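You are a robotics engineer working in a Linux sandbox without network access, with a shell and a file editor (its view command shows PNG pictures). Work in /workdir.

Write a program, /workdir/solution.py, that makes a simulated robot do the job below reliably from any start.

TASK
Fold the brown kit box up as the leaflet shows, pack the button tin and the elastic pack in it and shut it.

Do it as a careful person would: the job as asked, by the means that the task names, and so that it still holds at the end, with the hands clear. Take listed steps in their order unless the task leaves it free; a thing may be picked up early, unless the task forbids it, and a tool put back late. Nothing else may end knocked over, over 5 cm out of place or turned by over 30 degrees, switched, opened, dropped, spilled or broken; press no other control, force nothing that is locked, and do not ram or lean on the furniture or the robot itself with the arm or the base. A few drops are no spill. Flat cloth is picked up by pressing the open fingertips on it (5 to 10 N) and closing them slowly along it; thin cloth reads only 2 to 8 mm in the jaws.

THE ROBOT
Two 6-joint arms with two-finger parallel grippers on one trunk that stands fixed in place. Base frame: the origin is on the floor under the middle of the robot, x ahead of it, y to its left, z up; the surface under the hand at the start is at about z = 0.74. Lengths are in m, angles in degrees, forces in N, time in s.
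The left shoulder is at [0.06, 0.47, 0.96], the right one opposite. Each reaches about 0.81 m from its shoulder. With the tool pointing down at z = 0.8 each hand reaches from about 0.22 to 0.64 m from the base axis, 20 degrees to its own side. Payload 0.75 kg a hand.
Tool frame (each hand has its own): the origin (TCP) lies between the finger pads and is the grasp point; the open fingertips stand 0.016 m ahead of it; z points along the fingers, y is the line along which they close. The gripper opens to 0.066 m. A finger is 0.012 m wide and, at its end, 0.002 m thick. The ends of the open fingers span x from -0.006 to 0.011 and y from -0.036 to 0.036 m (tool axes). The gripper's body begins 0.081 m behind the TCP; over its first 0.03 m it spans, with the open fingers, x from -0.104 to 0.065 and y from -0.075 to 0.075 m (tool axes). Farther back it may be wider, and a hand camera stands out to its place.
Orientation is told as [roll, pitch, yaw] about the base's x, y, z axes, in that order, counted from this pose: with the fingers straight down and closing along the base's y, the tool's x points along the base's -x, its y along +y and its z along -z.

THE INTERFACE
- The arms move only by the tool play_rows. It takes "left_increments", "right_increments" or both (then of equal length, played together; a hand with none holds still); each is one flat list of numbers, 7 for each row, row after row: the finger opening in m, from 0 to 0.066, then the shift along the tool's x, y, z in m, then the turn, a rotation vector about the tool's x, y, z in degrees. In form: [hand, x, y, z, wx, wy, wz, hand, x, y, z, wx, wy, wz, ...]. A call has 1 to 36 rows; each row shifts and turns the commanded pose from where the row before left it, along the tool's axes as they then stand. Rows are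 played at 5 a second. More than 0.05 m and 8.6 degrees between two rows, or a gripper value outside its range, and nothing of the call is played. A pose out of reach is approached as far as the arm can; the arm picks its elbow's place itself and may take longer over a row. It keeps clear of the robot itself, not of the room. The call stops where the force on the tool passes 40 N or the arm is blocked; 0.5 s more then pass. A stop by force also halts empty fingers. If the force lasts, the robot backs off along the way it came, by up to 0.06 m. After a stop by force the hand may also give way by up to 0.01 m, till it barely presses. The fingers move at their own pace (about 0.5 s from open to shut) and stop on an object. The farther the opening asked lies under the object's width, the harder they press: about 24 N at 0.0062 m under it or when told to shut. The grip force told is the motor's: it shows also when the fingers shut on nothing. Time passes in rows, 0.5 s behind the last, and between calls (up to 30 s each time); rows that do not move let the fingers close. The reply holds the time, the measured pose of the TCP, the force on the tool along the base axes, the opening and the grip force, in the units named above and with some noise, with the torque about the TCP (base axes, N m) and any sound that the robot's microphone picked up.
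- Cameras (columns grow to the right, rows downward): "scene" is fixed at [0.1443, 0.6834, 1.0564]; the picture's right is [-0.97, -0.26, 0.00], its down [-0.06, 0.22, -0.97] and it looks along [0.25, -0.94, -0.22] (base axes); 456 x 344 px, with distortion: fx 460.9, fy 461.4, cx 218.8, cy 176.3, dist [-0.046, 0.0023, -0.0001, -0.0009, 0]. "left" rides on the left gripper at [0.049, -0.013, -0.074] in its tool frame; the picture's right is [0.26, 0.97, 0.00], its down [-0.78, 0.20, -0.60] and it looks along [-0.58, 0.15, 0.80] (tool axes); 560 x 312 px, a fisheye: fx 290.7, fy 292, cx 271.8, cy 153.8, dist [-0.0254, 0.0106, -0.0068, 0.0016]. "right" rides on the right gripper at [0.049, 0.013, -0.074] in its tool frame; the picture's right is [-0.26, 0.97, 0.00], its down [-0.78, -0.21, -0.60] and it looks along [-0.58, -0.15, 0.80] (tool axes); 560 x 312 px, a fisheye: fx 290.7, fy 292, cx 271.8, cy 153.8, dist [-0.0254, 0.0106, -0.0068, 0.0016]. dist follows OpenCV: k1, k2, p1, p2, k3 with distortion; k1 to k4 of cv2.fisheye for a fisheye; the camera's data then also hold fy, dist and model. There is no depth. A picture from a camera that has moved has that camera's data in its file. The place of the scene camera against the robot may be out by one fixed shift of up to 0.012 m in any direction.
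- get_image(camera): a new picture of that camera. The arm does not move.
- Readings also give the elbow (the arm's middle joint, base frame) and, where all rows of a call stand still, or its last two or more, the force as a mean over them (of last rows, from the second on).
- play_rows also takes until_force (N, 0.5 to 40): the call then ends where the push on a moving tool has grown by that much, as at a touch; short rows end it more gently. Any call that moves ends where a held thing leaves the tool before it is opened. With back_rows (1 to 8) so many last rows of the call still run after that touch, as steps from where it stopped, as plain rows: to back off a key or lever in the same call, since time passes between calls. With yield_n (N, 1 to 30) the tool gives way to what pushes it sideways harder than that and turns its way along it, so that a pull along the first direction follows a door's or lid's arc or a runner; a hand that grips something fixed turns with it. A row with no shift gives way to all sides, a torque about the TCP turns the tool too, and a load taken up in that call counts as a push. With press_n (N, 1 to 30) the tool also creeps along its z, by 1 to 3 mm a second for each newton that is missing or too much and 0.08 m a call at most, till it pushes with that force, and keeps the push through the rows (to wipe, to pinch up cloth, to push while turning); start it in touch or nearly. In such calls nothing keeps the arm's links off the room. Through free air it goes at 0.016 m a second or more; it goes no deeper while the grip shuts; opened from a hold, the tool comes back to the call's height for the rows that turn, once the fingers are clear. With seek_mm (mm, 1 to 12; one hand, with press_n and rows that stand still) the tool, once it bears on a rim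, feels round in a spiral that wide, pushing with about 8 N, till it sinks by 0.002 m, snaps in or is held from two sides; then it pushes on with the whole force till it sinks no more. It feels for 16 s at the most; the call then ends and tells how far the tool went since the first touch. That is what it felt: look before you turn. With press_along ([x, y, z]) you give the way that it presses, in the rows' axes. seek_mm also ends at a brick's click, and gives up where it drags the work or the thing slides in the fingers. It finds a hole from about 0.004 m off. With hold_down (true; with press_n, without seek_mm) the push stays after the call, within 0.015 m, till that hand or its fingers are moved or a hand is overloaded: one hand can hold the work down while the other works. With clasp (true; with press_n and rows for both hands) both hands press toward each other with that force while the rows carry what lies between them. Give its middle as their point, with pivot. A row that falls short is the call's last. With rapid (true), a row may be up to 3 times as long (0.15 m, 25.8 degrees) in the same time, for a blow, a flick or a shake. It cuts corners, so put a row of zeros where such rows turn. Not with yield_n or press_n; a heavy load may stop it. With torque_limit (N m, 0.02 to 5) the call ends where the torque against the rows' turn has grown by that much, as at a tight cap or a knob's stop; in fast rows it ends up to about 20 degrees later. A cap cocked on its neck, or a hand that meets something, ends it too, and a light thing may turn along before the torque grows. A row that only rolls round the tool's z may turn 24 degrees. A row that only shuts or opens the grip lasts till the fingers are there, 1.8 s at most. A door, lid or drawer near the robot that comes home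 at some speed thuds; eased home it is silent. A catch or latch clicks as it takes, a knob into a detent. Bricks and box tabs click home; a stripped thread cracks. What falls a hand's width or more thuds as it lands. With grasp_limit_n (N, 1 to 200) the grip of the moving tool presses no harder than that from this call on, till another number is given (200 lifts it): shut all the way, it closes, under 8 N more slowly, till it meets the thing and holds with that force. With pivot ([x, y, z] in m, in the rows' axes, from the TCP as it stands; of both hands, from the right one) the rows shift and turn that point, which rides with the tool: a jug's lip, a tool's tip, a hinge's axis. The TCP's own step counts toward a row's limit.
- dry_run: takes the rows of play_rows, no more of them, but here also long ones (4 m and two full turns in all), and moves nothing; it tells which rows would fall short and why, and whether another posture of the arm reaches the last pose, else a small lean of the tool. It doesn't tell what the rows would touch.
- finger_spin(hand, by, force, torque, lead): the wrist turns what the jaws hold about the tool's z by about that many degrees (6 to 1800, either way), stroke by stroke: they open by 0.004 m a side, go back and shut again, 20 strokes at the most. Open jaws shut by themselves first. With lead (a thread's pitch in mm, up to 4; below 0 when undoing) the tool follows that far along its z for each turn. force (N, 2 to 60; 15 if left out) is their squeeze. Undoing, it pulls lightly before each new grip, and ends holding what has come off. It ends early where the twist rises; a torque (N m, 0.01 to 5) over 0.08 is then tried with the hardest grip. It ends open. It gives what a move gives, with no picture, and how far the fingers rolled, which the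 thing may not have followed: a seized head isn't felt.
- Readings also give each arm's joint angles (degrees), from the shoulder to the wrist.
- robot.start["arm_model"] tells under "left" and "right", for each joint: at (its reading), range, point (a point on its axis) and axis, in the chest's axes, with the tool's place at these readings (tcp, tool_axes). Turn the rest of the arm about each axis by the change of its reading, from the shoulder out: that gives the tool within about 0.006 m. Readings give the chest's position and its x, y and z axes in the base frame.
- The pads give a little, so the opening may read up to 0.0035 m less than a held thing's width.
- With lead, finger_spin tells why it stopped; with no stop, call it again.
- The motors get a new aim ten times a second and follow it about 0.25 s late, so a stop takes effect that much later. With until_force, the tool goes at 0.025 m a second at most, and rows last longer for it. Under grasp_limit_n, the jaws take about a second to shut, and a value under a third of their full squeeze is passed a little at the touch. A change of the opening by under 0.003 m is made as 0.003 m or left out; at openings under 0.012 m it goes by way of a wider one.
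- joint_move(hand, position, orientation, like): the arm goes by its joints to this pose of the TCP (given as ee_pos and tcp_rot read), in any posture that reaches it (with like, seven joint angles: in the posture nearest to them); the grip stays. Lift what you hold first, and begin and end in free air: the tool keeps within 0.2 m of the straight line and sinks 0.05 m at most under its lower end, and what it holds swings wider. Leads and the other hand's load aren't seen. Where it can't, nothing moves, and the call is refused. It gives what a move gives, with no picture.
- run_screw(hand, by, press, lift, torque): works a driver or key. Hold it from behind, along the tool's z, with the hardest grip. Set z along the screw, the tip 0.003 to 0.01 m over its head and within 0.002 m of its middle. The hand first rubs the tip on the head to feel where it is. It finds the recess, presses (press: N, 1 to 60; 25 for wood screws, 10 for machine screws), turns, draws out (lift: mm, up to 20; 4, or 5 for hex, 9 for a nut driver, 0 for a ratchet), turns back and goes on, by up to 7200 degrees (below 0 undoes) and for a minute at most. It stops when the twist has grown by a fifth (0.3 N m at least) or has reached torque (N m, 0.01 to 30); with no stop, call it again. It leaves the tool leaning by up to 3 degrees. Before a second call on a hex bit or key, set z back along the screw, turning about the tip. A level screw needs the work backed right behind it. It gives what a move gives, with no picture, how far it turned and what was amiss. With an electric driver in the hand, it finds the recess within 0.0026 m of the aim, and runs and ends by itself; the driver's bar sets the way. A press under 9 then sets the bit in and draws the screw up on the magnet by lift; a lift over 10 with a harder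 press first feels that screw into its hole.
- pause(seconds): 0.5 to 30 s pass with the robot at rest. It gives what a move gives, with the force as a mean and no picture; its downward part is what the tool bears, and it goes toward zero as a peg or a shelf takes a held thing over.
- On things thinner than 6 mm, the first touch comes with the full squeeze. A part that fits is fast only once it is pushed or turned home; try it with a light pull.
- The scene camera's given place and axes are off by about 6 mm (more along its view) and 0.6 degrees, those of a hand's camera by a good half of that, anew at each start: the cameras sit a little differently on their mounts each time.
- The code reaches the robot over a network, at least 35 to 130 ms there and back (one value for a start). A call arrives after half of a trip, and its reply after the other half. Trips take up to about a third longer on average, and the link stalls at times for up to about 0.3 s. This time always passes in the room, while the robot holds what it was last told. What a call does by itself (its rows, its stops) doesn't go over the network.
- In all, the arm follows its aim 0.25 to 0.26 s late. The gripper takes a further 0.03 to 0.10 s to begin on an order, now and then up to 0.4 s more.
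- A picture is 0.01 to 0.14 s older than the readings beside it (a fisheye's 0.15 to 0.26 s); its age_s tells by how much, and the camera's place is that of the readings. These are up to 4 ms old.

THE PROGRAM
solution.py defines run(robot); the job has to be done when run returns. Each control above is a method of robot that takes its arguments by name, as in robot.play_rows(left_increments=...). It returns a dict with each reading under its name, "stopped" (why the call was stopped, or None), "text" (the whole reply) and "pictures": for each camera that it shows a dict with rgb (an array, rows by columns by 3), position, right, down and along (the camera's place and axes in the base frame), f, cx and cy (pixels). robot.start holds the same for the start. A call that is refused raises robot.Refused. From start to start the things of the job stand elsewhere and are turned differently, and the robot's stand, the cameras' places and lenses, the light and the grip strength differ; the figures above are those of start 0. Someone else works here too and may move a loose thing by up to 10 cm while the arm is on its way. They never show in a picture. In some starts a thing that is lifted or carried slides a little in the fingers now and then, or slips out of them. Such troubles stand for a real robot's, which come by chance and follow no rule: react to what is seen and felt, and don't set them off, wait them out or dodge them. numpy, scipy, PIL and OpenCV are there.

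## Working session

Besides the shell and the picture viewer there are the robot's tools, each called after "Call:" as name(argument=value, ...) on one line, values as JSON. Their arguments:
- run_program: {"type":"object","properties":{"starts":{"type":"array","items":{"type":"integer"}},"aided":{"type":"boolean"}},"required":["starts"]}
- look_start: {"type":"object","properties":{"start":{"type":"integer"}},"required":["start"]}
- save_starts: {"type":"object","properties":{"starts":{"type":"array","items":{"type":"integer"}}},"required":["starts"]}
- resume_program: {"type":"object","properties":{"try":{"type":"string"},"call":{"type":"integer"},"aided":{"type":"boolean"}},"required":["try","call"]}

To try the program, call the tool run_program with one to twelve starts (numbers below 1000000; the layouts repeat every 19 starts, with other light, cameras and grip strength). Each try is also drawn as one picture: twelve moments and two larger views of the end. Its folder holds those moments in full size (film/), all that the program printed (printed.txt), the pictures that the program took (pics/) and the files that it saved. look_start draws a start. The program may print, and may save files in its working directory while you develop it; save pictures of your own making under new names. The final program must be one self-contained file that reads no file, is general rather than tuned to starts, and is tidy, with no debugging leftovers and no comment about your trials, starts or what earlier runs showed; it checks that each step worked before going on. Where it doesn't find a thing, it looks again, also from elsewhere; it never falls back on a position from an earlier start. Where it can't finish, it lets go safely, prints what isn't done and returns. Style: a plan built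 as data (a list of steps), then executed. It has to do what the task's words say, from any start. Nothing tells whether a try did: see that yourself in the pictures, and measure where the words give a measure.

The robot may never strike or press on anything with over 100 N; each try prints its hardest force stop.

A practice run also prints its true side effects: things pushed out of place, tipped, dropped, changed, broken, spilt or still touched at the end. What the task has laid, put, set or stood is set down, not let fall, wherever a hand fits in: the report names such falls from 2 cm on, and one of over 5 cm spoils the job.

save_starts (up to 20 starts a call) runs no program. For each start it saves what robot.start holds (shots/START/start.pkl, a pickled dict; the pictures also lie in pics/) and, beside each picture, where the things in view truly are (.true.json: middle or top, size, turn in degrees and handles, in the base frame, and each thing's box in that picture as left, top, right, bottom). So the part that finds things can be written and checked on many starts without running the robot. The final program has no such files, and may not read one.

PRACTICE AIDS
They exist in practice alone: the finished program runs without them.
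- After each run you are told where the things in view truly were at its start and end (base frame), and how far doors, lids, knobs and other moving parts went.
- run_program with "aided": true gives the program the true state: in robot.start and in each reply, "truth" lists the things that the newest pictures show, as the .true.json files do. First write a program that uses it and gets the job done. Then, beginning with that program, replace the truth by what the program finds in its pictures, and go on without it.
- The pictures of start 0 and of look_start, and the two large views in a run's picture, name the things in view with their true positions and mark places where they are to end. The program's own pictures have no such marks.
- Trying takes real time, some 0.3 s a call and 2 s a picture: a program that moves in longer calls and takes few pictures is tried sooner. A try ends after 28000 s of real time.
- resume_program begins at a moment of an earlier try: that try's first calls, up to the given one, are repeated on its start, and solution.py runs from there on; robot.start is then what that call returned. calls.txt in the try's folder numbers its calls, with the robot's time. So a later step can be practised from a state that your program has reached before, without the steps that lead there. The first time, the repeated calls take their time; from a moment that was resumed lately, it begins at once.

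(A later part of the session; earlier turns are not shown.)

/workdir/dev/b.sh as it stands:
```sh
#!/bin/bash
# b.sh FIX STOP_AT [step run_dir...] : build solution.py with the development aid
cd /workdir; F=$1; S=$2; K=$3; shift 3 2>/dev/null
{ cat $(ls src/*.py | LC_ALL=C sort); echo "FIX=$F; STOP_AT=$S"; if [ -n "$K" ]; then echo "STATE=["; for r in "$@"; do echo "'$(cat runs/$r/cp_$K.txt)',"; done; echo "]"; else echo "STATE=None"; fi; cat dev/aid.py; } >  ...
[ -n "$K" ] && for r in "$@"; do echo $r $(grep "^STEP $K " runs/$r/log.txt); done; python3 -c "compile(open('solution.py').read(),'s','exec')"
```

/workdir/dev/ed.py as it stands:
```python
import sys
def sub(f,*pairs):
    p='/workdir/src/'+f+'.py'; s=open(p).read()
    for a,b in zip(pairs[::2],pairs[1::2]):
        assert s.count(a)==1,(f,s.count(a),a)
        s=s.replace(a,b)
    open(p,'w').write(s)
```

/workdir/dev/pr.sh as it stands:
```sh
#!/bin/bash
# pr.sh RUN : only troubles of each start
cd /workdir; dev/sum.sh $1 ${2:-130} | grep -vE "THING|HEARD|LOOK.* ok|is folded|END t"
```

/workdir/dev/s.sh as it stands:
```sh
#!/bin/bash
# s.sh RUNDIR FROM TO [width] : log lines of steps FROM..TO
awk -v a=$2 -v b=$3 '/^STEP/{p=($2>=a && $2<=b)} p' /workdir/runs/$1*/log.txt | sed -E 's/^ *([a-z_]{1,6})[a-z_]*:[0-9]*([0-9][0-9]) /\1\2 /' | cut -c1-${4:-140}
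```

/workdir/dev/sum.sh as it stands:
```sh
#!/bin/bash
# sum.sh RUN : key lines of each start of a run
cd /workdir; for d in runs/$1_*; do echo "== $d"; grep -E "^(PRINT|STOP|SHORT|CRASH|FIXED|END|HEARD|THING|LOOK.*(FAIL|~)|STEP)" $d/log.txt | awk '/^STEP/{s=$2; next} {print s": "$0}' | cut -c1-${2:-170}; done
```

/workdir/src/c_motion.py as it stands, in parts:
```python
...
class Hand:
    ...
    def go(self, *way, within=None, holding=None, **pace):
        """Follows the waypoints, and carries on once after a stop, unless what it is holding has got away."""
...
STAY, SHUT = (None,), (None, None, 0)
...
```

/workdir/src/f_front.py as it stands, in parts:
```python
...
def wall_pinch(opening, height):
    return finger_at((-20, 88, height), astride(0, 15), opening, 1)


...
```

Call:
run_program(starts=[115,116,117,118,125,127,132,133], aided=true)

```text
start 115: the program ran to its end; ended at 775 s after 560 calls; force stops 0; side effects: none; picture: runs/087_start115/film.png
truly, at the start (base frame, m): brown kit box middle [0.375, -0.101, 0.741], turned 174.0 degrees; button tin middle [0.325, 0.238, 0.755], turned -22.0 degrees; brown kit box inside top [0.375, -0.102, 0.743], turned 174.0 degrees; elastic pack middle [0.362, 0.314, 0.755], turned -31.0 degrees; brown kit box right side middle [0.255, -0.088, 0.741], turned to 0.0 degrees (shut 90.0, open 0.0); notions tray middle [0.344, 0.276, 0.746], turned -26.0 degrees; brown kit box right back ear middle [0.243, -0.198, 0.741], turned to 0.0 degrees (shut 90.0, open 0.0); brown kit box right front ear middle [0.267, 0.024, 0.741], turned to -0.0 degrees (shut 90.0, open 0.0); brown kit box back wall middle [0.363, -0.211, 0.741], turned to -0.0 degrees (shut 90.0, open 0.0);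 brown kit box front wall middle [0.387, 0.01, 0.741], turned to -0.0 degrees (shut 90.0, open 0.0); brown kit box wall top middle [0.39, 0.038, 0.741], turned to -0.0 degrees (shut 90.0, open 0.0); brown kit box inner wall middle [0.393, 0.065, 0.741], turned to -0.0 degrees (shut 90.0, open 0.0); brown kit box right lid wing middle [0.241, -0.308, 0.741], turned to 0.0 degrees (shut 90.0, open 0.0); brown kit box left side middle [0.496, -0.113, 0.741], turned to 0.0 degrees (shut 90.0, open 0.0); brown kit box lid middle [0.352, -0.317, 0.741], turned to 0.0 degrees (shut 90.0, open 0.0); brown kit box left back ear middle [0.484, -0.224, 0.741], turned to 0.0 degrees (shut 90.0, open 0.0)
truly, at the end (base frame, m): brown kit box wall top middle [0.34, -0.029, 0.791], turned to 89.8 degrees (shut 90.0, open 0.0); brown kit box front wall middle [0.34, -0.025, 0.766], turned to 89.4 degrees (shut 90.0, open 0.0); brown kit box lid flap middle [0.34, -0.037, 0.774], turned to 88.1 degrees (shut 90.0, open 0.0); brown kit box back wall middle [0.347, -0.2, 0.766], turned to 87.3 degrees (shut 90.0, open 0.0); notions tray middle [0.343, 0.276, 0.746], turned -26.0 degrees; brown kit box lid middle [0.344, -0.119, 0.792], turned to 91.3 degrees (shut 90.0, open 0.0); brown kit box right lid wing middle [0.251, -0.119, 0.774], turned to 89.2 degrees (shut 90.0, open 0.0); brown kit box right side middle [0.247, -0.116, 0.766], turned to 90.0 degrees (shut 90.0, open 0.0); brown kit box left side middle [0.44, -0.108, 0.766], turned to 89.6 degrees (shut 90.0, open 0.0); kit box leaflet middle [0.707, -0.037, 0.873], turned -100.0 degrees
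truly, parts that move: brown kit box right side turns from 90 (shut) to 0 (open) degrees: 0 at the start, 0 to 151.8 on the way, 90 at the end; brown kit box right back ear turns from 90 (shut) to 0 (open) degrees: 0 at the start, -48.6 to 156.4 on the way, 89.4 at the end; brown kit box right front ear turns from 90 (shut) to 0 (open) degrees: -0 at the start, -48.7 to 150.6 on the way, 89.6 at the end; brown kit box back wall turns from 90 (shut) to 0 (open) degrees: -0 at the start, -1.7 to 90.5 on the way, 87.3 at the end; brown kit box front wall turns from 90 (shut) to 0 (open) degrees: -0 at the start, -0 to 90.5 on the way, 89.4 at the end; brown kit box wall top turns from 90 (shut) to 0 (open) degrees: -0 at the start, -0 to 98.5 on the way, 89.8 at the end; brown kit box inner wall turns from 90 (shut) to 0 (open) degrees: -0 at the start, -0 to 109.7 on the way, 89.4 at the end; brown kit box right lid wing turns from 90 (shut) to 0 (open) degrees: 0 at the start, 0 to 149.6 on the way, 89.2 at the end
The box is folded, packed and shut.

start 116: the program ran to its end; ended at 609 s after 498 calls; force stops 2, the hardest at 40 N; side effects: none; picture: runs/087_start116/film.png
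truly, at the start (base frame, m): brown kit box middle [0.324, -0.17, 0.741], turned 152.0 degrees; button tin middle [0.396, 0.163, 0.755], turned 100.0 degrees; brown kit box inside top [0.324, -0.172, 0.743], turned 152.0 degrees; elastic pack middle [0.312, 0.154, 0.755], turned 91.0 degrees; brown kit box left side middle [0.432, -0.226, 0.741], turned to 0.0 degrees (shut 90.0, open 0.0); brown kit box left back ear middle [0.38, -0.324, 0.741], turned to 0.0 degrees (shut 90.0, open 0.0); brown kit box back wall middle [0.273, -0.269, 0.741], turned to -0.0 degrees (shut 90.0, open 0.0); notions tray middle [0.354, 0.159, 0.746], turned 96.0 degrees; brown kit box left front ear middle [0.484, -0.127, 0.741], turned to -0.0 degrees (shut 90.0, open 0.0); brown kit box front wall middle [0.376, -0.072, 0.741], turned to -0.0 degrees (shut 90.0, open 0.0); brown kit box left lid wing middle [0.321, -0.417, 0.741], turned to 0.0 degrees (shut 90.0, open 0.0); brown kit box lid middle [0.224, -0.363, 0.741], turned to -0.0 degrees (shut 90.0, open 0.0); brown kit box wall top middle [0.389, -0.047, 0.741], turned to -0.0 degrees (shut 90.0, open 0.0); brown kit box right front ear middle [0.269, -0.015, 0.741], turned to -0.0 degrees (shut 90.0, open 0.0); brown kit box right side middle [0.217, -0.114, 0.741], turned to 0.0 degrees (shut 90.0, open 0.0); brown kit box right back ear middle [0.166, -0.212, 0.741], turned to 0.0 degrees (shut 90.0, open 0.0)
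truly, at the end (base frame, m): brown kit box middle [0.332, 0.028, 0.765], turned 152.0 degrees; button tin middle [0.396, 0.163, 0.755], turned 100.0 degrees; brown kit box inside top [0.332, 0.027, 0.766], turned 152.0 degrees; elastic pack middle [0.312, 0.154, 0.755], turned 91.0 degrees; brown kit box inner wall middle [0.376, 0.108, 0.814], turned to 70.0 degrees (shut 90.0, open 0.0); brown kit box wall top middle [0.387, 0.13, 0.808], turned to 50.8 degrees (shut 90.0, open 0.0); brown kit box right front ear middle [0.313, 0.133, 0.791], turned to 87.7 degrees (shut 90.0, open 0.0); brown kit box front wall middle [0.381, 0.118, 0.785], turned to 51.6 degrees (shut 90.0, open 0.0); brown kit box left front ear middle [0.431, 0.071, 0.789], turned to 87.8 degrees (shut 90.0, open 0.0); brown kit box right side middle [0.248, 0.073, 0.791], turned to 90.5 degrees (shut 90.0, open 0.0); brown kit box left side middle [0.418, -0.018, 0.787], turned to 90.6 degrees (shut 90.0, open 0.0); notions tray middle [0.354, 0.159, 0.746], turned 96.0 degrees; brown kit box right back ear middle [0.228, -0.02, 0.789], turned to 72.9 degrees (shut 90.0, open 0.0); brown kit box left back ear middle [0.353, -0.08, 0.786], turned to 85.1 degrees (shut 90.0, open 0.0); brown kit box back wall middle [0.281, -0.068, 0.753], turned to -23.5 degrees (shut 90.0, open 0.0); brown kit box left lid wing middle [0.329, -0.215, 0.742], turned to 1.5 degrees (shut 90.0, open 0.0)
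truly, parts that move: brown kit box left side turns from 90 (shut) to 0 (open) degrees: 0 at the start, 0 to 157.4 on the way, 90.6 at the end; brown kit box left back ear turns from 90 (shut) to 0 (open) degrees: 0 at the start, -67.1 to 148 on the way, 85.1 at the end; brown kit box back wall turns from 90 (shut) to 0 (open) degrees: -0 at the start, -68.8 to 1.1 on the way, -23.5 at the end; brown kit box left front ear turns from 90 (shut) to 0 (open) degrees: -0 at the start, -67.2 to 149.8 on the way, 87.8 at the end; brown kit box front wall turns from 90 (shut) to 0 (open) degrees: -0 at the start, -0 to 90.6 on the way, 51.6 at the end; brown kit box left lid wing turns from 90 (shut) to 0 (open) degrees: 0 at the start, -2.6 to 1.6 on the way, 1.5 at the end; brown kit box lid turns from 90 (shut) to 0 (open) degrees: -0 at the start, -0.4 to 48.7 on the way, 24.3 at the end; brown kit box wall top turns from 90 (shut) to 0 (open) degrees: -0 at the start, -0 to 101.9 on the way, 50.8 at the end
click the tabs home: the tabs have not clicked home
click the tabs home: the left hand is held up: stopped in row 4 (right hand): the force on the tool passed its limit at 40 N (the readings are from after the stop); the commanded pose is now the measured one
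click the tabs home: the box is not to be made out
click the tabs home: the box is not to be made out
Not done: click the tabs home; raise the back wall; fold the near wing in; fold the far wing in; fold the flap in; draw the box within the left hand's reach; pack the button tin; pack the elastic pack; shut the lid

start 117: the program ran to its end; ended at 747 s after 559 calls; force stops 1, the hardest at 40 N; side effects: none; picture: runs/087_start117/film.png
truly, at the start (base frame, m): brown kit box middle [0.449, -0.103, 0.741], turned -180.0 degrees; button tin middle [0.456, 0.234, 0.755], turned 40.0 degrees; brown kit box inside top [0.449, -0.104, 0.743], turned -180.0 degrees; elastic pack middle [0.407, 0.302, 0.755], turned 31.0 degrees; brown kit box right side middle [0.328, -0.103, 0.741], turned to 0.0 degrees (shut 90.0, open 0.0); notions tray middle [0.432, 0.268, 0.746], turned 36.0 degrees; brown kit box right back ear middle [0.328, -0.214, 0.741], turned to 0.0 degrees (shut 90.0, open 0.0); brown kit box right front ear middle [0.328, 0.01, 0.741], turned to -0.0 degrees (shut 90.0, open 0.0); brown kit box back wall middle [0.449, -0.214, 0.741], turned to -0.0 degrees (shut 90.0, open 0.0); brown kit box front wall middle [0.449, 0.009, 0.741], turned to -0.0 degrees (shut 90.0, open 0.0); brown kit box inner wall middle [0.449, 0.064, 0.741], turned to -0.0 degrees (shut 90.0, open 0.0); brown kit box wall top middle [0.449, 0.037, 0.741], turned to -0.0 degrees (shut 90.0, open 0.0); brown kit box right lid wing middle [0.338, -0.323, 0.741], turned to 0.0 degrees (shut 90.0, open 0.0); brown kit box left side middle [0.57, -0.102, 0.741], turned to 0.0 degrees (shut 90.0, open 0.0); brown kit box lid middle [0.449, -0.32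, 0.741], turned to 0.0 degrees (shut 90.0, open 0.0); brown kit box left back ear middle [0.57, -0.213, 0.741], turned to 0.0 degrees (shut 90.0, open 0.0)
truly, at the end (base frame, m): brown kit box wall top middle [0.339, -0.028, 0.79], turned to 93.2 degrees (shut 90.0, open 0.0); brown kit box front wall middle [0.339, -0.024, 0.766], turned to 89.4 degrees (shut 90.0, open 0.0); brown kit box inner wall middle [0.34, -0.031, 0.766], turned to 86.0 degrees (shut 90.0, open 0.0); brown kit box back wall middle [0.346, -0.198, 0.766], turned to 89.6 degrees (shut 90.0, open 0.0); notions tray middle [0.432, 0.268, 0.746], turned 36.0 degrees; brown kit box lid middle [0.343, -0.116, 0.788], turned to 92.4 degrees (shut 90.0, open 0.0); brown kit box right lid wing middle [0.251, -0.117, 0.769], turned to 89.2 degrees (shut 90.0, open 0.0); brown kit box right side middle [0.246, -0.115, 0.766], turned to 90.3 degrees (shut 90.0, open 0.0); brown kit box left side middle [0.439, -0.107, 0.766], turned to 89.7 degrees (shut 90.0, open 0.0)
truly, parts that move: brown kit box right side turns from 90 (shut) to 0 (open) degrees: 0 at the start, 0 to 153.5 on the way, 90.3 at the end; brown kit box right back ear turns from 90 (shut) to 0 (open) degrees: 0 at the start, -54.8 to 154.4 on the way, 89.9 at the end; brown kit box right front ear turns from 90 (shut) to 0 (open) degrees: -0 at the start, -54.8 to 146.9 on the way, 89.6 at the end; brown kit box back wall turns from 90 (shut) to 0 (open) degrees: -0 at the start, -1.7 to 90.5 on the way, 89.6 at the end; brown kit box front wall turns from 90 (shut) to 0 (open) degrees: -0 at the start, -0 to 90.5 on the way, 89.4 at the end; brown kit box inner wall turns from 90 (shut) to 0 (open) degrees: -0 at the start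, -0 to 109.4 on the way, 86 at the end; brown kit box wall top turns from 90 (shut) to 0 (open) degrees: -0 at the start, -0 to 102.8 on the way, 93.2 at the end; brown kit box right lid wing turns from 90 (shut) to 0 (open) degrees: 0 at the start, 0 to 149.6 on the way, 89.2 at the end
The box is folded, packed and shut.

start 118: the program ran to its end; ended at 885 s after 703 calls; force stops 1, the hardest at 40 N; side effects: none; picture: runs/087_start118/film.png
truly, at the start (base frame, m): brown kit box middle [0.335, -0.146, 0.741], turned 152.0 degrees; button tin middle [0.428, 0.227, 0.755], turned -164.0 degrees; brown kit box inside top [0.334, -0.147, 0.743], turned 152.0 degrees; elastic pack middle [0.446, 0.145, 0.755], turned -173.0 degrees; notions tray middle [0.437, 0.186, 0.746], turned -168.0 degrees; brown kit box right front ear middle [0.281, 0.01, 0.741], turned to -0.0 degrees (shut 90.0, open 0.0); brown kit box inner wall middle [0.413, 0.001, 0.741], turned to -0.0 degrees (shut 90.0, open 0.0); brown kit box wall top middle [0.4, -0.023, 0.741], turned to -0.0 degrees (shut 90.0, open 0.0); brown kit box front wall middle [0.387, -0.048, 0.741], turned to -0.0 degrees (shut 90.0, open 0.0); brown kit box back wall middle [0.283, -0.244, 0.741], turned to -0.0 degrees (shut 90.0, open 0.0); brown kit box right side middle [0.228, -0.089, 0.741], turned to 0.0 degrees (shut 90.0, open 0.0); brown kit box left side middle [0.442, -0.203, 0.741], turned to 0.0 degrees (shut 90.0, open 0.0); brown kit box right back ear middle [0.176, -0.187, 0.741], turned to 0.0 degrees (shut 90.0, open 0.0); brown kit box left back ear middle [0.39, -0.3, 0.741], turned to 0.0 degrees (shut 90.0, open 0.0); brown kit box lid middle [0.233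, -0.338, 0.741], turned to -0.0 degrees (shut 90.0, open 0.0); brown kit box left front ear middle [0.495, -0.103, 0.741], turned to -0.0 degrees (shut 90.0, open 0.0)
truly, at the end (base frame, m): brown kit box wall top middle [0.34, -0.022, 0.79], turned to 92.1 degrees (shut 90.0, open 0.0); brown kit box front wall middle [0.339, -0.019, 0.766], turned to 89.4 degrees (shut 90.0, open 0.0); brown kit box lid flap middle [0.34, -0.03, 0.773], turned to 87.7 degrees (shut 90.0, open 0.0); notions tray middle [0.437, 0.186, 0.746], turned -168.0 degrees; brown kit box back wall middle [0.348, -0.193, 0.766], turned to 87.3 degrees (shut 90.0, open 0.0); brown kit box lid middle [0.344, -0.113, 0.792], turned to 91.8 degrees (shut 90.0, open 0.0); brown kit box right lid wing middle [0.252, -0.114, 0.773], turned to 89.2 degrees (shut 90.0, open 0.0); brown kit box right side middle [0.247, -0.11, 0.766], turned to 89.9 degrees (shut 90.0, open 0.0); brown kit box left side middle [0.44, -0.101, 0.766], turned to 89.7 degrees (shut 90.0, open 0.0); kit box leaflet middle [0.698, -0.17, 0.873], turned -97.0 degrees
truly, parts that move: brown kit box right front ear turns from 90 (shut) to 0 (open) degrees: -0 at the start, -51 to 147.9 on the way, 89.6 at the end; brown kit box inner wall turns from 90 (shut) to 0 (open) degrees: -0 at the start, -0 to 110.8 on the way, 87 at the end; brown kit box wall top turns from 90 (shut) to 0 (open) degrees: -0 at the start, -0 to 100.6 on the way, 92.1 at the end; brown kit box front wall turns from 90 (shut) to 0 (open) degrees: -0 at the start, -0 to 90.5 on the way, 89.4 at the end; brown kit box back wall turns from 90 (shut) to 0 (open) degrees: -0 at the start, -1.7 to 90.5 on the way, 87.3 at the end; brown kit box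 right side turns from 90 (shut) to 0 (open) degrees: 0 at the start, 0 to 153.1 on the way, 89.9 at the end; brown kit box left side turns from 90 (shut) to 0 (open) degrees: 0 at the start, 0 to 152 on the way, 89.7 at the end; brown kit box right back ear turns from 90 (shut) to 0 (open) degrees: 0 at the start, -53.5 to 156.4 on the way, 89.4 at the end
click the tabs home: the tabs have not clicked home
pack the button tin: the button tin does not lie in the box
The box is folded, packed and shut.

start 125: the program ran to its end; ended at 909 s after 609 calls; force stops 0; side effects: none; picture: runs/087_start125/film.png
truly, at the start (base frame, m): brown kit box middle [0.453, -0.21, 0.741], turned -177.0 degrees; button tin middle [0.374, 0.091, 0.755], turned -21.0 degrees; brown kit box inside top [0.453, -0.212, 0.743], turned -177.0 degrees; elastic pack middle [0.409, 0.167, 0.755], turned -30.0 degrees; notions tray middle [0.392, 0.129, 0.746], turned -25.0 degrees; brown kit box back wall middle [0.458, -0.321, 0.741], turned to -0.0 degrees (shut 90.0, open 0.0); brown kit box right back ear middle [0.337, -0.326, 0.741], turned to 0.0 degrees (shut 90.0, open 0.0); brown kit box lid middle [0.463, -0.427, 0.741], turned to 0.0 degrees (shut 90.0, open 0.0); brown kit box right lid wing middle [0.352, -0.436, 0.741], turned to 0.0 degrees (shut 90.0, open 0.0); brown kit box right side middle [0.332, -0.216, 0.741], turned to 0.0 degrees (shut 90.0, open 0.0); brown kit box left back ear middle [0.579, -0.315, 0.741], turned to 0.0 degrees (shut 90.0, open 0.0); brown kit box inner wall middle [0.445, -0.044, 0.741], turned to -0.0 degrees (shut 90.0, open 0.0); brown kit box left lid wing middle [0.574, -0.425, 0.741], turned to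 0.0 degrees (shut 90.0, open 0.0); brown kit box wall top middle [0.446, -0.071, 0.741], turned to -0.0 degrees (shut 90.0, open 0.0); brown kit box right front ear middle [0.327, -0.103, 0.741], turned to -0.0 degrees (shut 90.0, open 0.0); brown kit box left side middle [0.574, -0.204, 0.741], turned to 0.0 degrees (shut 90.0, open 0.0)
truly, at the end (base frame, m): brown kit box wall top middle [0.338, -0.029, 0.791], turned to 89.9 degrees (shut 90.0, open 0.0); notions tray middle [0.391, 0.129, 0.746], turned -25.0 degrees; brown kit box front wall middle [0.338, -0.026, 0.766], turned to 89.4 degrees (shut 90.0, open 0.0); brown kit box lid flap middle [0.339, -0.038, 0.775], turned to 88.3 degrees (shut 90.0, open 0.0); brown kit box back wall middle [0.343, -0.201, 0.766], turned to 87.3 degrees (shut 90.0, open 0.0); brown kit box lid middle [0.341, -0.12, 0.793], turned to 91.0 degrees (shut 90.0, open 0.0); brown kit box right lid wing middle [0.248, -0.119, 0.774], turned to 88.1 degrees (shut 90.0, open 0.0); brown kit box right side middle [0.244, -0.115, 0.766], turned to 90.1 degrees (shut 90.0, open 0.0); brown kit box left side middle [0.437, -0.111, 0.766], turned to 89.4 degrees (shut 90.0, open 0.0)
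truly, parts that move: brown kit box back wall turns from 90 (shut) to 0 (open) degrees: -0 at the start, -1.7 to 90.5 on the way, 87.3 at the end; brown kit box right back ear turns from 90 (shut) to 0 (open) degrees: 0 at the start, -53.1 to 154.2 on the way, 89.4 at the end; brown kit box lid turns from 90 (shut) to 0 (open) degrees: 0 at the start, -5.8 to 92.2 on the way, 91 at the end; brown kit box right lid wing turns from 90 (shut) to 0 (open) degrees: 0 at the start, 0 to 147.8 on the way, 88.1 at the end; brown kit box right side turns from 90 (shut) to 0 (open) degrees: 0 at the start, 0 to 153 on the way, 90.1 at the end; brown kit box left back ear turns from 90 (shut) to 0 (open) degrees: 0 at the start, -27.9 to 152.5 on the way, 89.4 at the end; brown kit box inner wall turns from 90 (shut) to 0 (open) degrees: -0 at the start, -0 to 109.8 on the way, 89.2 at the end; brown kit box left lid wing turns from 90 (shut) to 0 (open) degrees: 0 at the start, 0 to 147 on the way, 87.8 at the end
lift the near side: the ear is not between the fingers
lift the near side: the ear is not between the fingers
The box is folded, packed and shut.

start 127: the program ran to its end; ended at 743 s after 560 calls; force stops 1, the hardest at 40 N; side effects: none; picture: runs/087_start127/film.png
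truly, at the start (base frame, m): brown kit box middle [0.343, -0.135, 0.741], turned 176.0 degrees; button tin middle [0.401, 0.27, 0.755], turned 98.0 degrees; brown kit box inside top [0.343, -0.137, 0.743], turned 176.0 degrees; elastic pack middle [0.317, 0.264, 0.755], turned 89.0 degrees; notions tray middle [0.359, 0.267, 0.746], turned 94.0 degrees; brown kit box inner wall middle [0.355, 0.031, 0.741], turned to -0.0 degrees (shut 90.0, open 0.0); brown kit box front wall middle [0.351, -0.024, 0.741], turned to -0.0 degrees (shut 90.0, open 0.0); brown kit box wall top middle [0.353, 0.004, 0.741], turned to -0.0 degrees (shut 90.0, open 0.0); brown kit box right side middle [0.222, -0.126, 0.741], turned to 0.0 degrees (shut 90.0, open 0.0); brown kit box left side middle [0.464, -0.143, 0.741], turned to 0.0 degrees (shut 90.0, open 0.0); brown kit box right front ear middle [0.231, -0.014, 0.741], turned to -0.0 degrees (shut 90.0, open 0.0); brown kit box back wall middle [0.335, -0.246, 0.741], turned to -0.0 degrees (shut 90.0, open 0.0); brown kit box left front ear middle [0.472, -0.031, 0.741], turned to -0.0 degrees (shut 90.0, open 0.0); brown kit box right back ear middle [0.215, -0.237, 0.741], turned to 0.0 degrees (shut 90.0, open 0.0); brown kit box left back ear middle [0.456, -0.254, 0.741], turned to 0.0 degrees (shut 90.0, open 0.0); kit box leaflet middle [0.644, -0.148, 0.873], turned -74.0 degrees
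truly, at the end (base frame, m): brown kit box wall top middle [0.342, -0.022, 0.79], turned to 91.6 degrees (shut 90.0, open 0.0); brown kit box front wall middle [0.341, -0.019, 0.766], turned to 89.4 degrees (shut 90.0, open 0.0); brown kit box lid flap middle [0.342, -0.03, 0.774], turned to 88.1 degrees (shut 90.0, open 0.0); brown kit box back wall middle [0.35, -0.193, 0.766], turned to 87.3 degrees (shut 90.0, open 0.0); notions tray middle [0.359, 0.267, 0.746], turned 94.0 degrees; brown kit box lid middle [0.346, -0.113, 0.793], turned to 91.2 degrees (shut 90.0, open 0.0); brown kit box right lid wing middle [0.254, -0.114, 0.774], turned to 89.2 degrees (shut 90.0, open 0.0); brown kit box right side middle [0.249, -0.11, 0.766], turned to 90.1 degrees (shut 90.0, open 0.0); brown kit box left side middle [0.442, -0.1, 0.766], turned to 89.7 degrees (shut 90.0, open 0.0); kit box leaflet middle [0.647, -0.149, 0.873], turned -74.0 degrees; yellow t-shirt middle [0.659, 0.365, 0.776], its own corners (two of the hem, then the upper outer ends) [[0.655, 0.444, 0.745], [0.663, 0.372, 0.745], [0.561, 0.316, 0.745], [0.736, 0.42, 0.745]], the middle of its top edge [0.636, 0.281, 0.749], 21% lying open; laundry tray middle [0.65, 0.368, 0.777], turned 180.0 degrees
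truly, parts that move: brown kit box inner wall turns from 90 (shut) to 0 (open) degrees: -0 at the start, -0 to 109.9 on the way, 87.6 at the end; brown kit box front wall turns from 90 (shut) to 0 (open) degrees: -0 at the start, -0 to 90.5 on the way, 89.4 at the end; brown kit box wall top turns from 90 (shut) to 0 (open) degrees: -0 at the start, -0 to 102.3 on the way, 91.6 at the end; brown kit box right side turns from 90 (shut) to 0 (open) degrees: 0 at the start, 0 to 152.7 on the way, 90.1 at the end; brown kit box left side turns from 90 (shut) to 0 (open) degrees: 0 at the start, 0 to 152.3 on the way, 89.7 at the end; brown kit box right front ear turns from 90 (shut) to 0 (open) degrees: -0 at the start, -49.5 to 146.5 on the way, 89.6 at the end; brown kit box back wall turns from 90 (shut) to 0 (open) degrees: -0 at the start, -1.8 to 90.5 on the way, 87.3 at the end; brown kit box left front ear turns from 90 (shut) to 0 (open) degrees: -0 at the start, -49.8 to 147.6 on the way, 89.6 at the end
The box is folded, packed and shut.

start 132: the program ran to its end; ended at 786 s after 553 calls; force stops 0; side effects: none; picture: runs/087_start132/film.png
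truly, at the start (base frame, m): brown kit box middle [0.258, -0.14, 0.741], turned -178.0 degrees; button tin middle [0.351, 0.284, 0.755], turned 166.0 degrees; brown kit box inside top [0.258, -0.141, 0.743], turned -178.0 degrees; elastic pack middle [0.326, 0.204, 0.755], turned 157.0 degrees; notions tray middle [0.338, 0.244, 0.746], turned 162.0 degrees; brown kit box left side middle [0.379, -0.136, 0.741], turned to 0.0 degrees (shut 90.0, open 0.0); brown kit box left front ear middle [0.375, -0.024, 0.741], turned to -0.0 degrees (shut 90.0, open 0.0); brown kit box front wall middle [0.254, -0.028, 0.741], turned to -0.0 degrees (shut 90.0, open 0.0); brown kit box wall top middle [0.253, -0.001, 0.741], turned to -0.0 degrees (shut 90.0, open 0.0); brown kit box inner wall middle [0.252, 0.027, 0.741], turned to -0.0 degrees (shut 90.0, open 0.0); brown kit box left back ear middle [0.382, -0.247, 0.741], turned to 0.0 degrees (shut 90.0, open 0.0); brown kit box back wall middle [0.261, -0.251, 0.741], turned to -0.0 degrees (shut 90.0, open 0.0); kit box leaflet middle [0.639, -0.174, 0.873], turned -92.0 degrees; brown kit box left lid wing middle [0.375, -0.357, 0.741], turned to 0.0 degrees (shut 90.0, open 0.0); yellow t-shirt middle [0.659, 0.365, 0.776], its own corners (two of the hem, then the upper outer ends) [[0.655, 0.444, 0.745], [0.663, 0.372, 0.745], [0.561, 0.316, 0.745], [0.736, 0.42, 0.745]], the middle of its top edge [0.636, 0.281, 0.749], 21% lying open; brown kit box lid middle [0.264, -0.357, 0.741], turned to 0.0 degrees (shut 90.0, open 0.0)
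truly, at the end (base frame, m): brown kit box inside top [0.344, -0.112, 0.743], turned -178.0 degrees; brown kit box wall top middle [0.341, -0.027, 0.79], turned to 92.7 degrees (shut 90.0, open 0.0); brown kit box front wall middle [0.341, -0.024, 0.766], turned to 89.4 degrees (shut 90.0, open 0.0); brown kit box inner wall middle [0.341, -0.031, 0.766], turned to 86.5 degrees (shut 90.0, open 0.0); brown kit box lid flap middle [0.341, -0.035, 0.764], turned to 87.2 degrees (shut 90.0, open 0.0); notions tray middle [0.338, 0.244, 0.746], turned 162.0 degrees; brown kit box back wall middle [0.347, -0.197, 0.766], turned to 89.3 degrees (shut 90.0, open 0.0); brown kit box lid middle [0.344, -0.116, 0.787], turned to 92.9 degrees (shut 90.0, open 0.0); brown kit box right lid wing middle [0.252, -0.117, 0.768], turned to 88.9 degrees (shut 90.0, open 0.0); brown kit box right side middle [0.247, -0.114, 0.766], turned to 90.2 degrees (shut 90.0, open 0.0); brown kit box left side middle [0.44, -0.107, 0.766], turned to 89.9 degrees (shut 90.0, open 0.0); kit box leaflet middle [0.639, -0.174, 0.873], turned -92.0 degrees; yellow t-shirt middle [0.66, 0.365, 0.776], its own corners (two of the hem, then the upper outer ends) [[0.655, 0.444, 0.745], [0.663, 0.372, 0.745], [0.561, 0.315, 0.745], [0.737, 0.42, 0.745]], the middle of its top edge [0.637, 0.281, 0.749], 21% lying open; laundry tray middle [0.65, 0.368, 0.777], turned -180.0 degrees
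truly, parts that move: brown kit box left side turns from 90 (shut) to 0 (open) degrees: 0 at the start, 0 to 152.7 on the way, 89.9 at the end; brown kit box left front ear turns from 90 (shut) to 0 (open) degrees: -0 at the start, -51.3 to 148.1 on the way, 89.6 at the end; brown kit box front wall turns from 90 (shut) to 0 (open) degrees: -0 at the start, -0 to 90.5 on the way, 89.4 at the end; brown kit box wall top turns from 90 (shut) to 0 (open) degrees: -0 at the start, -0 to 100.6 on the way, 92.7 at the end; brown kit box inner wall turns from 90 (shut) to 0 (open) degrees: -0 at the start, -0 to 109.5 on the way, 86.5 at the end; brown kit box left back ear turns from 90 (shut) to 0 (open) degrees: 0 at the start, -51.2 to 148.6 on the way, 89.6 at the end; brown kit box back wall turns from 90 (shut) to 0 (open) degrees: -0 at the start, -1.7 to 90.5 on the way, 89.3 at the end; brown kit box left lid wing turns from 90 (shut) to 0 (open) degrees: 0 at the start, -0.1 to 146.5 on the way, 87.9 at the end
The box is folded, packed and shut.

start 133: the program ran to its end; ended at 780 s after 578 calls; force stops 1, the hardest at 40 N; side effects: none; picture: runs/087_start133/film.png
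truly, at the start (base frame, m): brown kit box middle [0.327, -0.231, 0.741], turned 178.0 degrees; button tin middle [0.308, 0.124, 0.755], turned -98.0 degrees; brown kit box inside top [0.327, -0.232, 0.743], turned 178.0 degrees; elastic pack middle [0.39, 0.106, 0.755], turned -107.0 degrees; notions tray middle [0.349, 0.115, 0.746], turned -102.0 degrees; brown kit box inner wall middle [0.332, -0.064, 0.741], turned to -0.0 degrees (shut 90.0, open 0.0); brown kit box wall top middle [0.331, -0.092, 0.741], turned to -0.0 degrees (shut 90.0, open 0.0); brown kit box front wall middle [0.331, -0.119, 0.741], turned to -0.0 degrees (shut 90.0, open 0.0); brown kit box left front ear middle [0.452, -0.122, 0.741], turned to -0.0 degrees (shut 90.0, open 0.0); brown kit box right front ear middle [0.21, -0.115, 0.741], turned to -0.0 degrees (shut 90.0, open 0.0); brown kit box right side middle [0.206, -0.227, 0.741], turned to 0.0 degrees (shut 90.0, open 0.0); brown kit box left side middle [0.448, -0.234, 0.741], turned to 0.0 degrees (shut 90.0, open 0.0); yellow t-shirt middle [0.659, 0.265, 0.776], its own corners (two of the hem, then the upper outer ends) [[0.655, 0.344, 0.745], [0.663, 0.272, 0.745], [0.561, 0.216, 0.745], [0.736, 0.32, 0.745]], the middle of its top edge [0.636, 0.181, 0.749], 21% lying open; brown kit box back wall middle [0.324, -0.342, 0.741], turned to -0.0 degrees (shut 90.0, open 0.0); laundry tray middle [0.65, 0.268, 0.777], turned -180.0 degrees; brown kit box right back ear middle [0.203, -0.338, 0.741], turned to 0.0 degrees (shut 90.0, open 0.0)
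truly, at the end (base frame, m): notions tray middle [0.349, 0.115, 0.746], turned -102.0 degrees; brown kit box wall top middle [0.341, -0.026, 0.79], turned to 92.0 degrees (shut 90.0, open 0.0); brown kit box front wall middle [0.341, -0.023, 0.766], turned to 89.4 degrees (shut 90.0, open 0.0); brown kit box lid flap middle [0.341, -0.034, 0.772], turned to 87.6 degrees (shut 90.0, open 0.0); brown kit box back wall middle [0.348, -0.197, 0.766], turned to 87.4 degrees (shut 90.0, open 0.0); brown kit box lid middle [0.345, -0.117, 0.791], turned to 92.0 degrees (shut 90.0, open 0.0); brown kit box right lid wing middle [0.253, -0.117, 0.772], turned to 89.8 degrees (shut 90.0, open 0.0); brown kit box right side middle [0.248, -0.113, 0.766], turned to 90.2 degrees (shut 90.0, open 0.0); brown kit box left side middle [0.441, -0.105, 0.766], turned to 90.0 degrees (shut 90.0, open 0.0); yellow t-shirt middle [0.659, 0.265, 0.776], its own corners (two of the hem, then the upper outer ends) [[0.655, 0.344, 0.745], [0.663, 0.272, 0.745], [0.561, 0.216, 0.745], [0.736, 0.32, 0.745]], the middle of its top edge [0.636, 0.181, 0.749], 21% lying open; laundry tray middle [0.65, 0.268, 0.777], turned -180.0 degrees; kit box leaflet middle [0.653, -0.129, 0.873], turned -105.0 degrees
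truly, parts that move: brown kit box inner wall turns from 90 (shut) to 0 (open) degrees: -0 at the start, -0 to 109.1 on the way, 87.1 at the end; brown kit box wall top turns from 90 (shut) to 0 (open) degrees: -0 at the start, -0 to 101 on the way, 92 at the end; brown kit box front wall turns from 90 (shut) to 0 (open) degrees: -0 at the start, -0 to 90.5 on the way, 89.4 at the end; brown kit box left front ear turns from 90 (shut) to 0 (open) degrees: -0 at the start, -50.5 to 145.5 on the way, 89.6 at the end; brown kit box right front ear turns from 90 (shut) to 0 (open) degrees: -0 at the start, -49.5 to 149.4 on the way, 89.6 at the end; brown kit box right side turns from 90 (shut) to 0 (open) degrees: 0 at the start, 0 to 153.2 on the way, 90.2 at the end; brown kit box left side turns from 90 (shut) to 0 (open) degrees: 0 at the start, 0 to 152.6 on the way, 90 at the end; brown kit box back wall turns from 90 (shut) to 0 (open) degrees: -0 at the start, -1.7 to 90.5 on the way, 87.4 at the end
The box is folded, packed and shut.
```

```bash
cd /workdir; cp -r src dev/src_087; dev/pr.sh 087 110; dev/s.sh 087_start116 13 14 140 | grep -v TEXT | sed -n '12,50p'
```

```text
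== runs/087_start115
== runs/087_start116
1: STOP stopped in row 16 (right hand): the held thing left the tool; the comm
14: PRINT click the tabs home: the tabs have not clicked home
14: STOP stopped in row 4 (left hand): the held thing left the tool; the comman
14: STOP stopped in row 4 (right hand): the force on the tool passed its limit
14: PRINT click the tabs home: the left hand is held up: stopped in row 4 (right hand): the force on the tool 
14: STOP stopped in row 3 (right hand): the force on the tool passed its limit
14: LOOK 20 l FAIL 3 263 err [12.6 -178.9 28. ] Lid 0/23~0 B 0/-24~0 I 50/70~22 Fl 0/17~0 sN 85/90~0 T 60/51~2
14: LOOK 21 l FAIL 53 167 err [-0.4 -48.9 4. ] Lid 0/23~0 B 0/-24~0 I 50/70~22 Fl 0/17~0 sN 85/90~0 T 60/51~22
14: LOOK 22 l FAIL 1 185 err [12.6 -178.9 28. ] Lid 0/23~0 B 0/-24~0 Fl 0/17~0 I 50/70~22 T 60/51~22 beN 89/73
14: LOOK 23 l FAIL 64 146 err [-13.4 -48.9 4. ] Lid 0/23~0 B 0/-24~0 Fl 0/17~0 I 50/70~22 T 60/51~22 beN 89/73
14: PRINT click the tabs home: the box is not to be made out
14: LOOK 24 l FAIL 0 284 err [14.6 -172.9 28. ] Lid 0/24~0 B 0/-24~0 I 50/70~22 T 60/51~22 sN 85/90~0 Fl 0/17~
14: LOOK 25 l FAIL 65 164 err [-11.4 -42.9 4. ] Lid 0/24~0 B 0/-24~0 I 50/70~22 T 60/51~22 sN 85/90~0 Fl 0/17~
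14: LOOK 26 l FAIL 4 180 err [14.6 -172.9 28. ] Lid 0/24~0 B 0/-24~0 Fl 0/17~0 I 50/70~22 sF 87/91~0 beN 89/73
14: LOOK 27 l FAIL 59 143 err [-11.4 -42.9 4. ] Lid 0/24~0 B 0/-24~0 Fl 0/17~0 I 50/70~22 sF 87/91~0 beN 89/73
14: PRINT click the tabs home: the box is not to be made out
14: PRINT Not done: click the tabs home; raise the back wall; fold the near wing in; fold the far wing in; fol
== runs/087_start117
13: STOP stopped in row 2 (left hand): the force on the tool passed its limit a
== runs/087_start118
14: PRINT click the tabs home: the tabs have not clicked home
14: STOP stopped in row 4 (left hand): the held thing left the tool; the comman
14: STOP stopped in row 2 (right hand): the force on the tool passed its limit
20: PRINT pack the button tin: the button tin does not lie in the box
== runs/087_start125
4: PRINT lift the near side: the ear is not between the fingers
4: PRINT lift the near side: the ear is not between the fingers
== runs/087_start127
13: STOP stopped in row 2 (left hand): the force on the tool passed its limit a
== runs/087_start132
== runs/087_start133
13: STOP stopped in row 2 (left hand): the force on the tool passed its limit a
roll_f53 l [-21 69 51] e [-1 -1 1] f [-8 17 1] g45.3 feF=90 F=90 T=63 feN=90
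roll_f53 l [-21 68 47] e [-1 -1 1] f [-6 15 5] g45.0 T=74
roll_f53 l [-21 71 37] e [-1 2 -4] f [-4 13 6] g41.1 F=86 T=95 I=10
roll_f53 l [-22 74 27] e [-2 3 -4] f [4 -10 5] g37.8 T=92 I=32
roll_f53 l [-23 82 17] e [-3 7 -6] f [3 -11 4] g28.5 box 350 -136 1 F=89 T=98 I=57
pinch_64 l [-22 76 6] e [-2 2 -1] f [-5 14 7] g28.2
pinch_65 l [-22 80 6] e [-2 0 -1] f [6 -21 -6] g18.6 T=82 I=84
pinch_68 l [-22 84 7] e [-2 1 -1] f [5 -15 -4] g8.1 T=71 I=109
pinch_73 l [-22 85 4] e [0 1 -3] f [9 -19 -6] g14.4
pinch_74 l [-24 84 20] e [-2 0 -3] f [0 -2 -5] g14.1
pinch_75 l [-24 84 21] e [-3 0 -2] f [-3 9 -2] g8.1
pinch_77 l [-24 84 21] e [-2 0 1] f [-1 0 14] g8.1
pinch_77 l [-24 84 21] e [-2 0 1] f [-3 9 21] g8.1
pinch_77 l [-24 85 21] e [-2 0 1] f [0 1 29] g8.1
pinch_78 l [-24 85 21] e [-2 0 8] f [1 -1 35] g8.1
pinch_80 l [-27 81 21] e [-3 -4 -1] f [4 -11 -5] g22.2
pinch_81 l [-28 84 95] e [-4 -1 -1] f [4 -11 -3] g22.2
STEP 14 click the tabs home call 317 t 399
latch_91 l [-19 79 62] e [1 -1 0] f [5 -12 -2] g0.0
latch_93 l [-18 81 48] e [2 1 -3] f [0 2 12] g0.0
latch_93 l [-18 82 48] e [2 2 -3] f [6 -14 22] g0.0 I=108
latch_93 l [-18 82 48] e [2 2 -3] f [3 -6 29] g0.0
latch_94 l [-18 83 55] e [2 3 -7] f [-2 2 -5] g0.0
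latch_91 l [-51 79 60] e [-1 -1 -2] f [6 -16 -1] g0.0
latch_93 l [-52 80 48] e [-2 0 -3] f [-1 2 13] g0.0
latch_93 l [-52 80 48] e [-2 0 -3] f [1 1 22] g0.0
latch_93 l [-52 80 48] e [-2 0 -3] f [0 2 30] g0.0
latch_94 l [-51 82 56] e [-1 2 -6] f [0 0 -5] g0.0
latch_91 l [-9 80 60] e [1 0 -2] f [5 -12 -1] g0.0
latch_93 l [-12 81 48] e [-2 1 -3] f [-1 4 12] g0.0
latch_93 l [-12 81 48] e [-2 1 -3] f [-6 12 21] g0.0
latch_93 l [-12 82 48] e [-2 2 -3] f [0 1 29] g0.0
latch_94 l [-12 80 57] e [-2 0 -5] f [0 2 -6] g0.0
PRINT click the tabs home: the tabs have not clicked home
<lambda>:1730 r [-17 -10 5] e [0 4 3] f [-4 -2 3] g0.0 B=0
<lambda>:1731 r [-20 -30 31] e [0 1 -1] f [4 4 -8] g14.1
<lambda>:1732 r [-17 -41 109] e [3 -10 -11] f [3 -6 -15] g14.1
<lambda>:1733 r [-1 -261 202] e [-1 -1 2] f [0 2 -4] g14.1
<lambda>:1730 l [-11 74 77] e [-2 1 -2] f [-2 4 -4] g0.0
```

```bash
cd /workdir; dev/s.sh 087_start116 14 14 140 | grep -v TEXT | sed -n '22,52p'; dev/s.sh 087_start118 14 14 140 | grep -v TEXT | sed -n '26,62p' | grep -E -B2 -A3 "STOP|HEARD"
```

```text
<lambda>:1730 l [-11 74 77] e [-2 1 -2] f [-2 4 -4] g0.0
<lambda>:1731 l [-17 75 110] e [-1 0 -2] f [-2 4 -5] g14.1
<lambda>:1732 l [-17 75 117] e [-1 0 -3] f [-3 10 -2] g14.1
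<lambda>:1733 l [0 229 200] e [0 -1 0] f [7 -12 1] g14.1
press_16 r [-19 -20 16] e [1 0 1] f [-4 -4 5] g0.0
press_17 r [-17 -19 2] e [3 1 -1] f [-6 -6 22] g0.0 box 352 -135 1 beN=85
press_19 r [-17 -19 2] e [3 1 0] f [-5 -7 27] g0.0
look_f08 l [-26 210 173] e [-1 0 3] f [2 -2 3] g66.0
LOOK 19 l ok 215 290 err [-3.4 -3.9 -1. ] beN 89/85~1 sN 85/90~0 I 50/106~22 F 81/90~2 sF 87/91~0 T 59/70~22 feN 86/90~1 feF 86/90~1
roll_f43 l [-19 149 13] e [1 0 1] f [-7 8 3] g19.8
roll_f44 l [-21 110 42] e [-1 0 1] f [-6 11 2] g40.8
wait I=106
roll_f46 l [-19 155 42] e [1 0 -3] f [6 -11 -4] g44.7
roll_f47 l [-23 99 55] e [-3 -1 -3] f [-5 10 3] g57.6
roll_f49 l [-28 104 19] e [-8 10 -16] f [-3 6 3] g57.9
wait
roll_f53 l [-23 93 38] e [-3 1 -8] f [7 -9 -5] g41.1
roll_f53 l [-24 80 48] e [-4 -3 0] f [-6 10 2] g44.1
roll_f53 l [-23 73 51] e [-3 -2 2] f [-10 18 5] g44.7 F=90 T=69
roll_f53 l [-21 71 50] e [-1 1 1] f [-12 24 7] g45.3 box 354 -135 0
roll_f53 l [-20 70 45] e [0 1 -1] f [-6 18 4] g44.7
roll_f53 l [-20 76 30] e [0 7 -10] f [-4 16 3] g40.8 F=81 T=60 I=65
roll_f53 l [-21 79 23] e [-1 8 -8] f [1 1 6] g37.2 F=84 T=46 I=91
roll_f53 l [-22 84 15] e [-2 8 -7] f [0 -5 3] g28.2 F=88 T=61 I=95
pinch_64 l [-22 79 0] e [-2 5 -7] f [-2 8 4] g28.2 T=74 I=84
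STOP stopped in row 4 (left hand): the held thing left the tool; the comman
STOP stopped in row 4 (right hand): the force on the tool passed its limit
PRINT click the tabs home: the left hand is held up: stopped in row 4 (right hand): the force on the tool passed its limit at 40 N (the read
<lambda>:1730 r [-16 -17 3] e [-2 2 1] f [-3 -1 0] g0.0 box 356 -134 0 I=100
<lambda>:1731 r [-22 -40 29] e [-2 -1 -1] f [4 4 -7] g14.1 beN=72
<lambda>:1732 r [-20 -38 119] e [0 1 -1] f [0 0 -6] g14.1
roll_f53 l [-22 85 13] e [-2 10 -9] f [1 -6 1] g28.5 I=94 T=67 F=88
pinch_64 l [-21 79 0] e [-1 5 -7] f [-6 16 4] g29.3 I=83 T=75
STOP stopped in row 4 (left hand): the held thing left the tool; the comman
pinch_65 l [-21 84 1] e [-1 4 -6] f [-2 4 -4] g16.0 I=102 T=77
STOP stopped in row 2 (right hand): the force on the tool passed its limit
pinch_68 l [-19 87 1] e [1 4 -7] f [8 -16 0] g8.2 F=90
pinch_73 l [-20 87 -1] e [-1 0 -2] f [-2 0 3] g14.4
pinch_74 l [-22 90 6] e [-3 2 -11] f [1 -1 -7] g14.8 T=80
--
pinch_77 l [-23 89 6] e [-3 1 -8] f [2 -9 11] g8.2
pinch_77 l [-22 89 6] e [-3 1 -8] f [0 -1 18] g8.2
HEARD heard: click, click
pinch_77 l [-22 89 6] e [-3 1 -8] f [1 -1 25] g8.2
pinch_78 l [-22 89 6] e [-3 1 -1] f [4 -13 33] g8.2
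pinch_80 l [-24 93 0] e [-2 4 -6] f [0 3 1] g22.0 I=99
```

```bash
cd /workdir; dev/s.sh 087_start116 14 14 140 | grep -v TEXT | sed -n '53,60p'; for d in runs/08[267]_*; do echo $(basename $d) $(awk '/^STEP 13/,/^STEP 15/' $d/log.txt | awk '/pinch_wall|HEARD|^STEP 14|latch_front/' | sed -E 's/.*HEARD.*/CLICK/; s/^STEP 14.*/|/; s/^ *(pinch_wall|latch_front):[0-9]+ l \[([-0-9]+) ([-0-9]+) ([-0-9]+)\] e .* g[0-9.]+/(\3,\4)/; s/box [-0-9 ]+//; s/(fe|be|s)[NF]=[0-9]+//g' | sed -n '3,15p' | tr -d ' ' | tr '\n' ' '); done | cut -c1-220
```

```text
<lambda>:1733 r [0 -261 200] e [0 -1 0] f [-3 0 -3] g14.1
<lambda>:1730 l [-20 82 0] e [1 -3 0] f [2 -5 2] g16.5 box 357 -137 0
<lambda>:1731 l [-31 84 24] e [-2 3 -9] f [7 -20 -5] g30.9 box 346 -126 0 tilt 4 T=71 I=81
<lambda>:1732 l [-30 82 113] e [-2 1 -7] f [-1 4 -5] g30.9 box 343 -125 1 tilt 17
<lambda>:1733 l [25 239 203] e [25 9 3] f [15 -16 -2] g35.7 box 360 18 -34 tilt 13 B=-27 F=91 T=38 I=130
press_16 r [-19 -4 38] e [1 16 23] f [-14 -11 33] g0.0 box 361 48 -35 tilt 13 B=-69 Lid=46 T=48 I=120 Fl=37
STOP stopped in row 3 (right hand): the force on the tool passed its limit
press_17 r [-17 -2 23] e [3 18 20] f [-6 7 37] g0.0 box 379 68 -35 tilt 21 B=-53 F=89 Lid=49 I=114 Fl=25
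082_start0 (84,6)T=71I=109 (86,1)T=80I=99 CLICK (84,18)T=82I=97 (84,18) (84,18) (84,18) (84,18) (84,15) (88,6)T=84I=95 (85,86) | (81,62)
082_start10 (83,6)I=109T=71F=90 (82,6)T=70 (83,19) (82,20) (82,20) (82,20) (82,19)I=106T=74 CLICK (82,18)I=100T=80 (87,10)I=97 (82,89) | (79,62)
082_start14 (83,8)I=109T=71 CLICK (84,7)I=99T=80 (83,22) (83,22) (83,22) (83,22) (83,22) (83,22) (86,15)I=95T=84 (82,96) | (80,63)
082_start15 (81,8)T=71I=109 (79,9) (79,24) (81,24)T=69I=111 (81,24) (81,24) (81,24) (80,23)T=78I=102 CLICK (83,20)T=83I=96 (80,98) | (81,61)
082_start17 (79,6)I=93T=77 (85,7)I=109T=71 (86,6)I=100T=79 CLICK (85,20)I=98T=81 (85,21) (85,20) (84,20) (84,19) (85,13) (86,7)I=96T=84 (87,81) |
082_start9 (83,8)F=90T=71I=109 (84,6) (84,20) (84,20)T=73I=108 (84,20) (84,20) (84,20) CLICK (84,19)T=81I=99 (87,10)T=83I=96 (82,90) | (80,61)
086_start100 (84,8)T=71I=109 (85,7) (85,21) (85,21) (84,21) (84,21) (84,21) CLICK (84,20)T=81I=100 (88,11)T=82I=97 (84,92) | (80,61)
086_start101 (83,6)I=109T=71 (84,5) (82,20) (83,20) (83,20) (83,21) (83,20) (83,20)I=103T=77 CLICK (84,16)I=96T=84 (84,89) | (80,63)
086_start102 (82,8)I=109T=71 (80,9) (80,23) (82,23)T=69 (81,23) (81,23) (81,23) CLICK (81,22)I=100T=80 (80,18)I=96T=84 (81,93) | (81,63)
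086_start103 (83,7)I=110T=71 CLICK (84,6)I=99T=80 (84,19) (83,19) (83,19) (83,19) (83,19) (83,19) (85,14)I=95T=84 (82,93) | (80,62)
086_start107 (83,8)I=110T=70 CLICK (83,8)I=98T=81 (83,23) (83,23) (83,23) (83,23) (83,23) (83,23) (88,15)I=94T=85 (84,94) | (79,62)
086_start111 (83,6)I=109T=71 (84,5) (84,19) (84,19) (84,19) (84,19) (84,18) (84,17)I=103T=77 CLICK (89,9)I=98T=81 (85,88) | (81,62)
087_start115 (84,9)T=70I=110 (85,9) (84,21) (84,22) (84,22) (85,22) (85,22) (85,21)T=76I=104 CLICK (88,14)T=83I=96 (84,92) | (80,63)
087_start116 (84,7)T=71I=109 (85,4) (84,20) (84,21) (84,21) (84,21) (85,21) (85,21) (81,21) (84,95) | (79,62) (81,48)
087_start117 (83,8)I=109T=71 CLICK (83,7)I=98T=81 (83,20) (83,21) (83,21) (83,21) (83,21) (83,20) (86,13)I=95T=84 (85,89) | (80,61)
087_start118 (84,6)I=109T=71 (85,6) (82,21) (84,21)T=69 (83,21) (84,21) (84,21) (84,20)I=107T=73 (85,16)T=70 (83,92) | (80,62) (81,49)
087_start125 (84,8)I=110T=70F=90 (85,7) (84,21) (85,21) (85,21) (85,20)I=106T=74 CLICK (84,19)I=99T=81 (84,18) (90,9)I=96T=83 (86,88) | (80,63)
087_start127 (82,8)I=109T=71 (83,6) (82,21) (82,21) (82,22) (82,22) (82,22) CLICK (82,21)I=100T=80 (84,15)I=97T=82 (82,91) | (80,62)
087_start132 (84,8)T=71I=110 CLICK (85,8)T=80I=99 (83,22) (84,22) (83,22) (83,22) (83,22) (83,22) (88,14)T=84I=95 (84,92) | (80,63)
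087_start133 (84,3)I=109T=71F=90 (82,3) (85,17) (85,18) (84,17) (84,17) (85,17)T=73 CLICK (84,16)I=100T=80 (85,10)I=98 (86,84) | (80,62)
```

```bash
cd /workdir; python3 - <<'E'
import sys; sys.path.insert(0,'dev')
from ed import sub
sub('i_plan','''    for hand, v in ((cell.right, -260), (cell.left, 230)):
''','''    for hand, v in [(cell.right, -260), (cell.left, 230)][::-1 if cell.holding is hold_by_right else 1]:
''')
sub('f_front','''    point, axes, _ = wall_pinch(9, 8)
''','''    point, axes, _ = wall_pinch(9, 8)
    for opening in (11, 9.5, 8, 6.5, 5, 3.5, 2):
        left.go((point, axes, opening), STAY, STAY, STAY)
        left.go((None, None, 15), STAY, STAY)
        if cell.clicks >= 2:
            break
''')
E
dev/b.sh 0 15 13 087_start116 087_start118 087_start127 087_start133 086_start101
```

```text
087_start116 STEP 13 roll the front wall over the ears call 266 t 347
087_start118 STEP 13 roll the front wall over the ears call 266 t 349
087_start127 STEP 13 roll the front wall over the ears call 265 t 345
087_start133 STEP 13 roll the front wall over the ears call 265 t 353
086_start101 STEP 13 roll the front wall over the ears call 310 t 407
```

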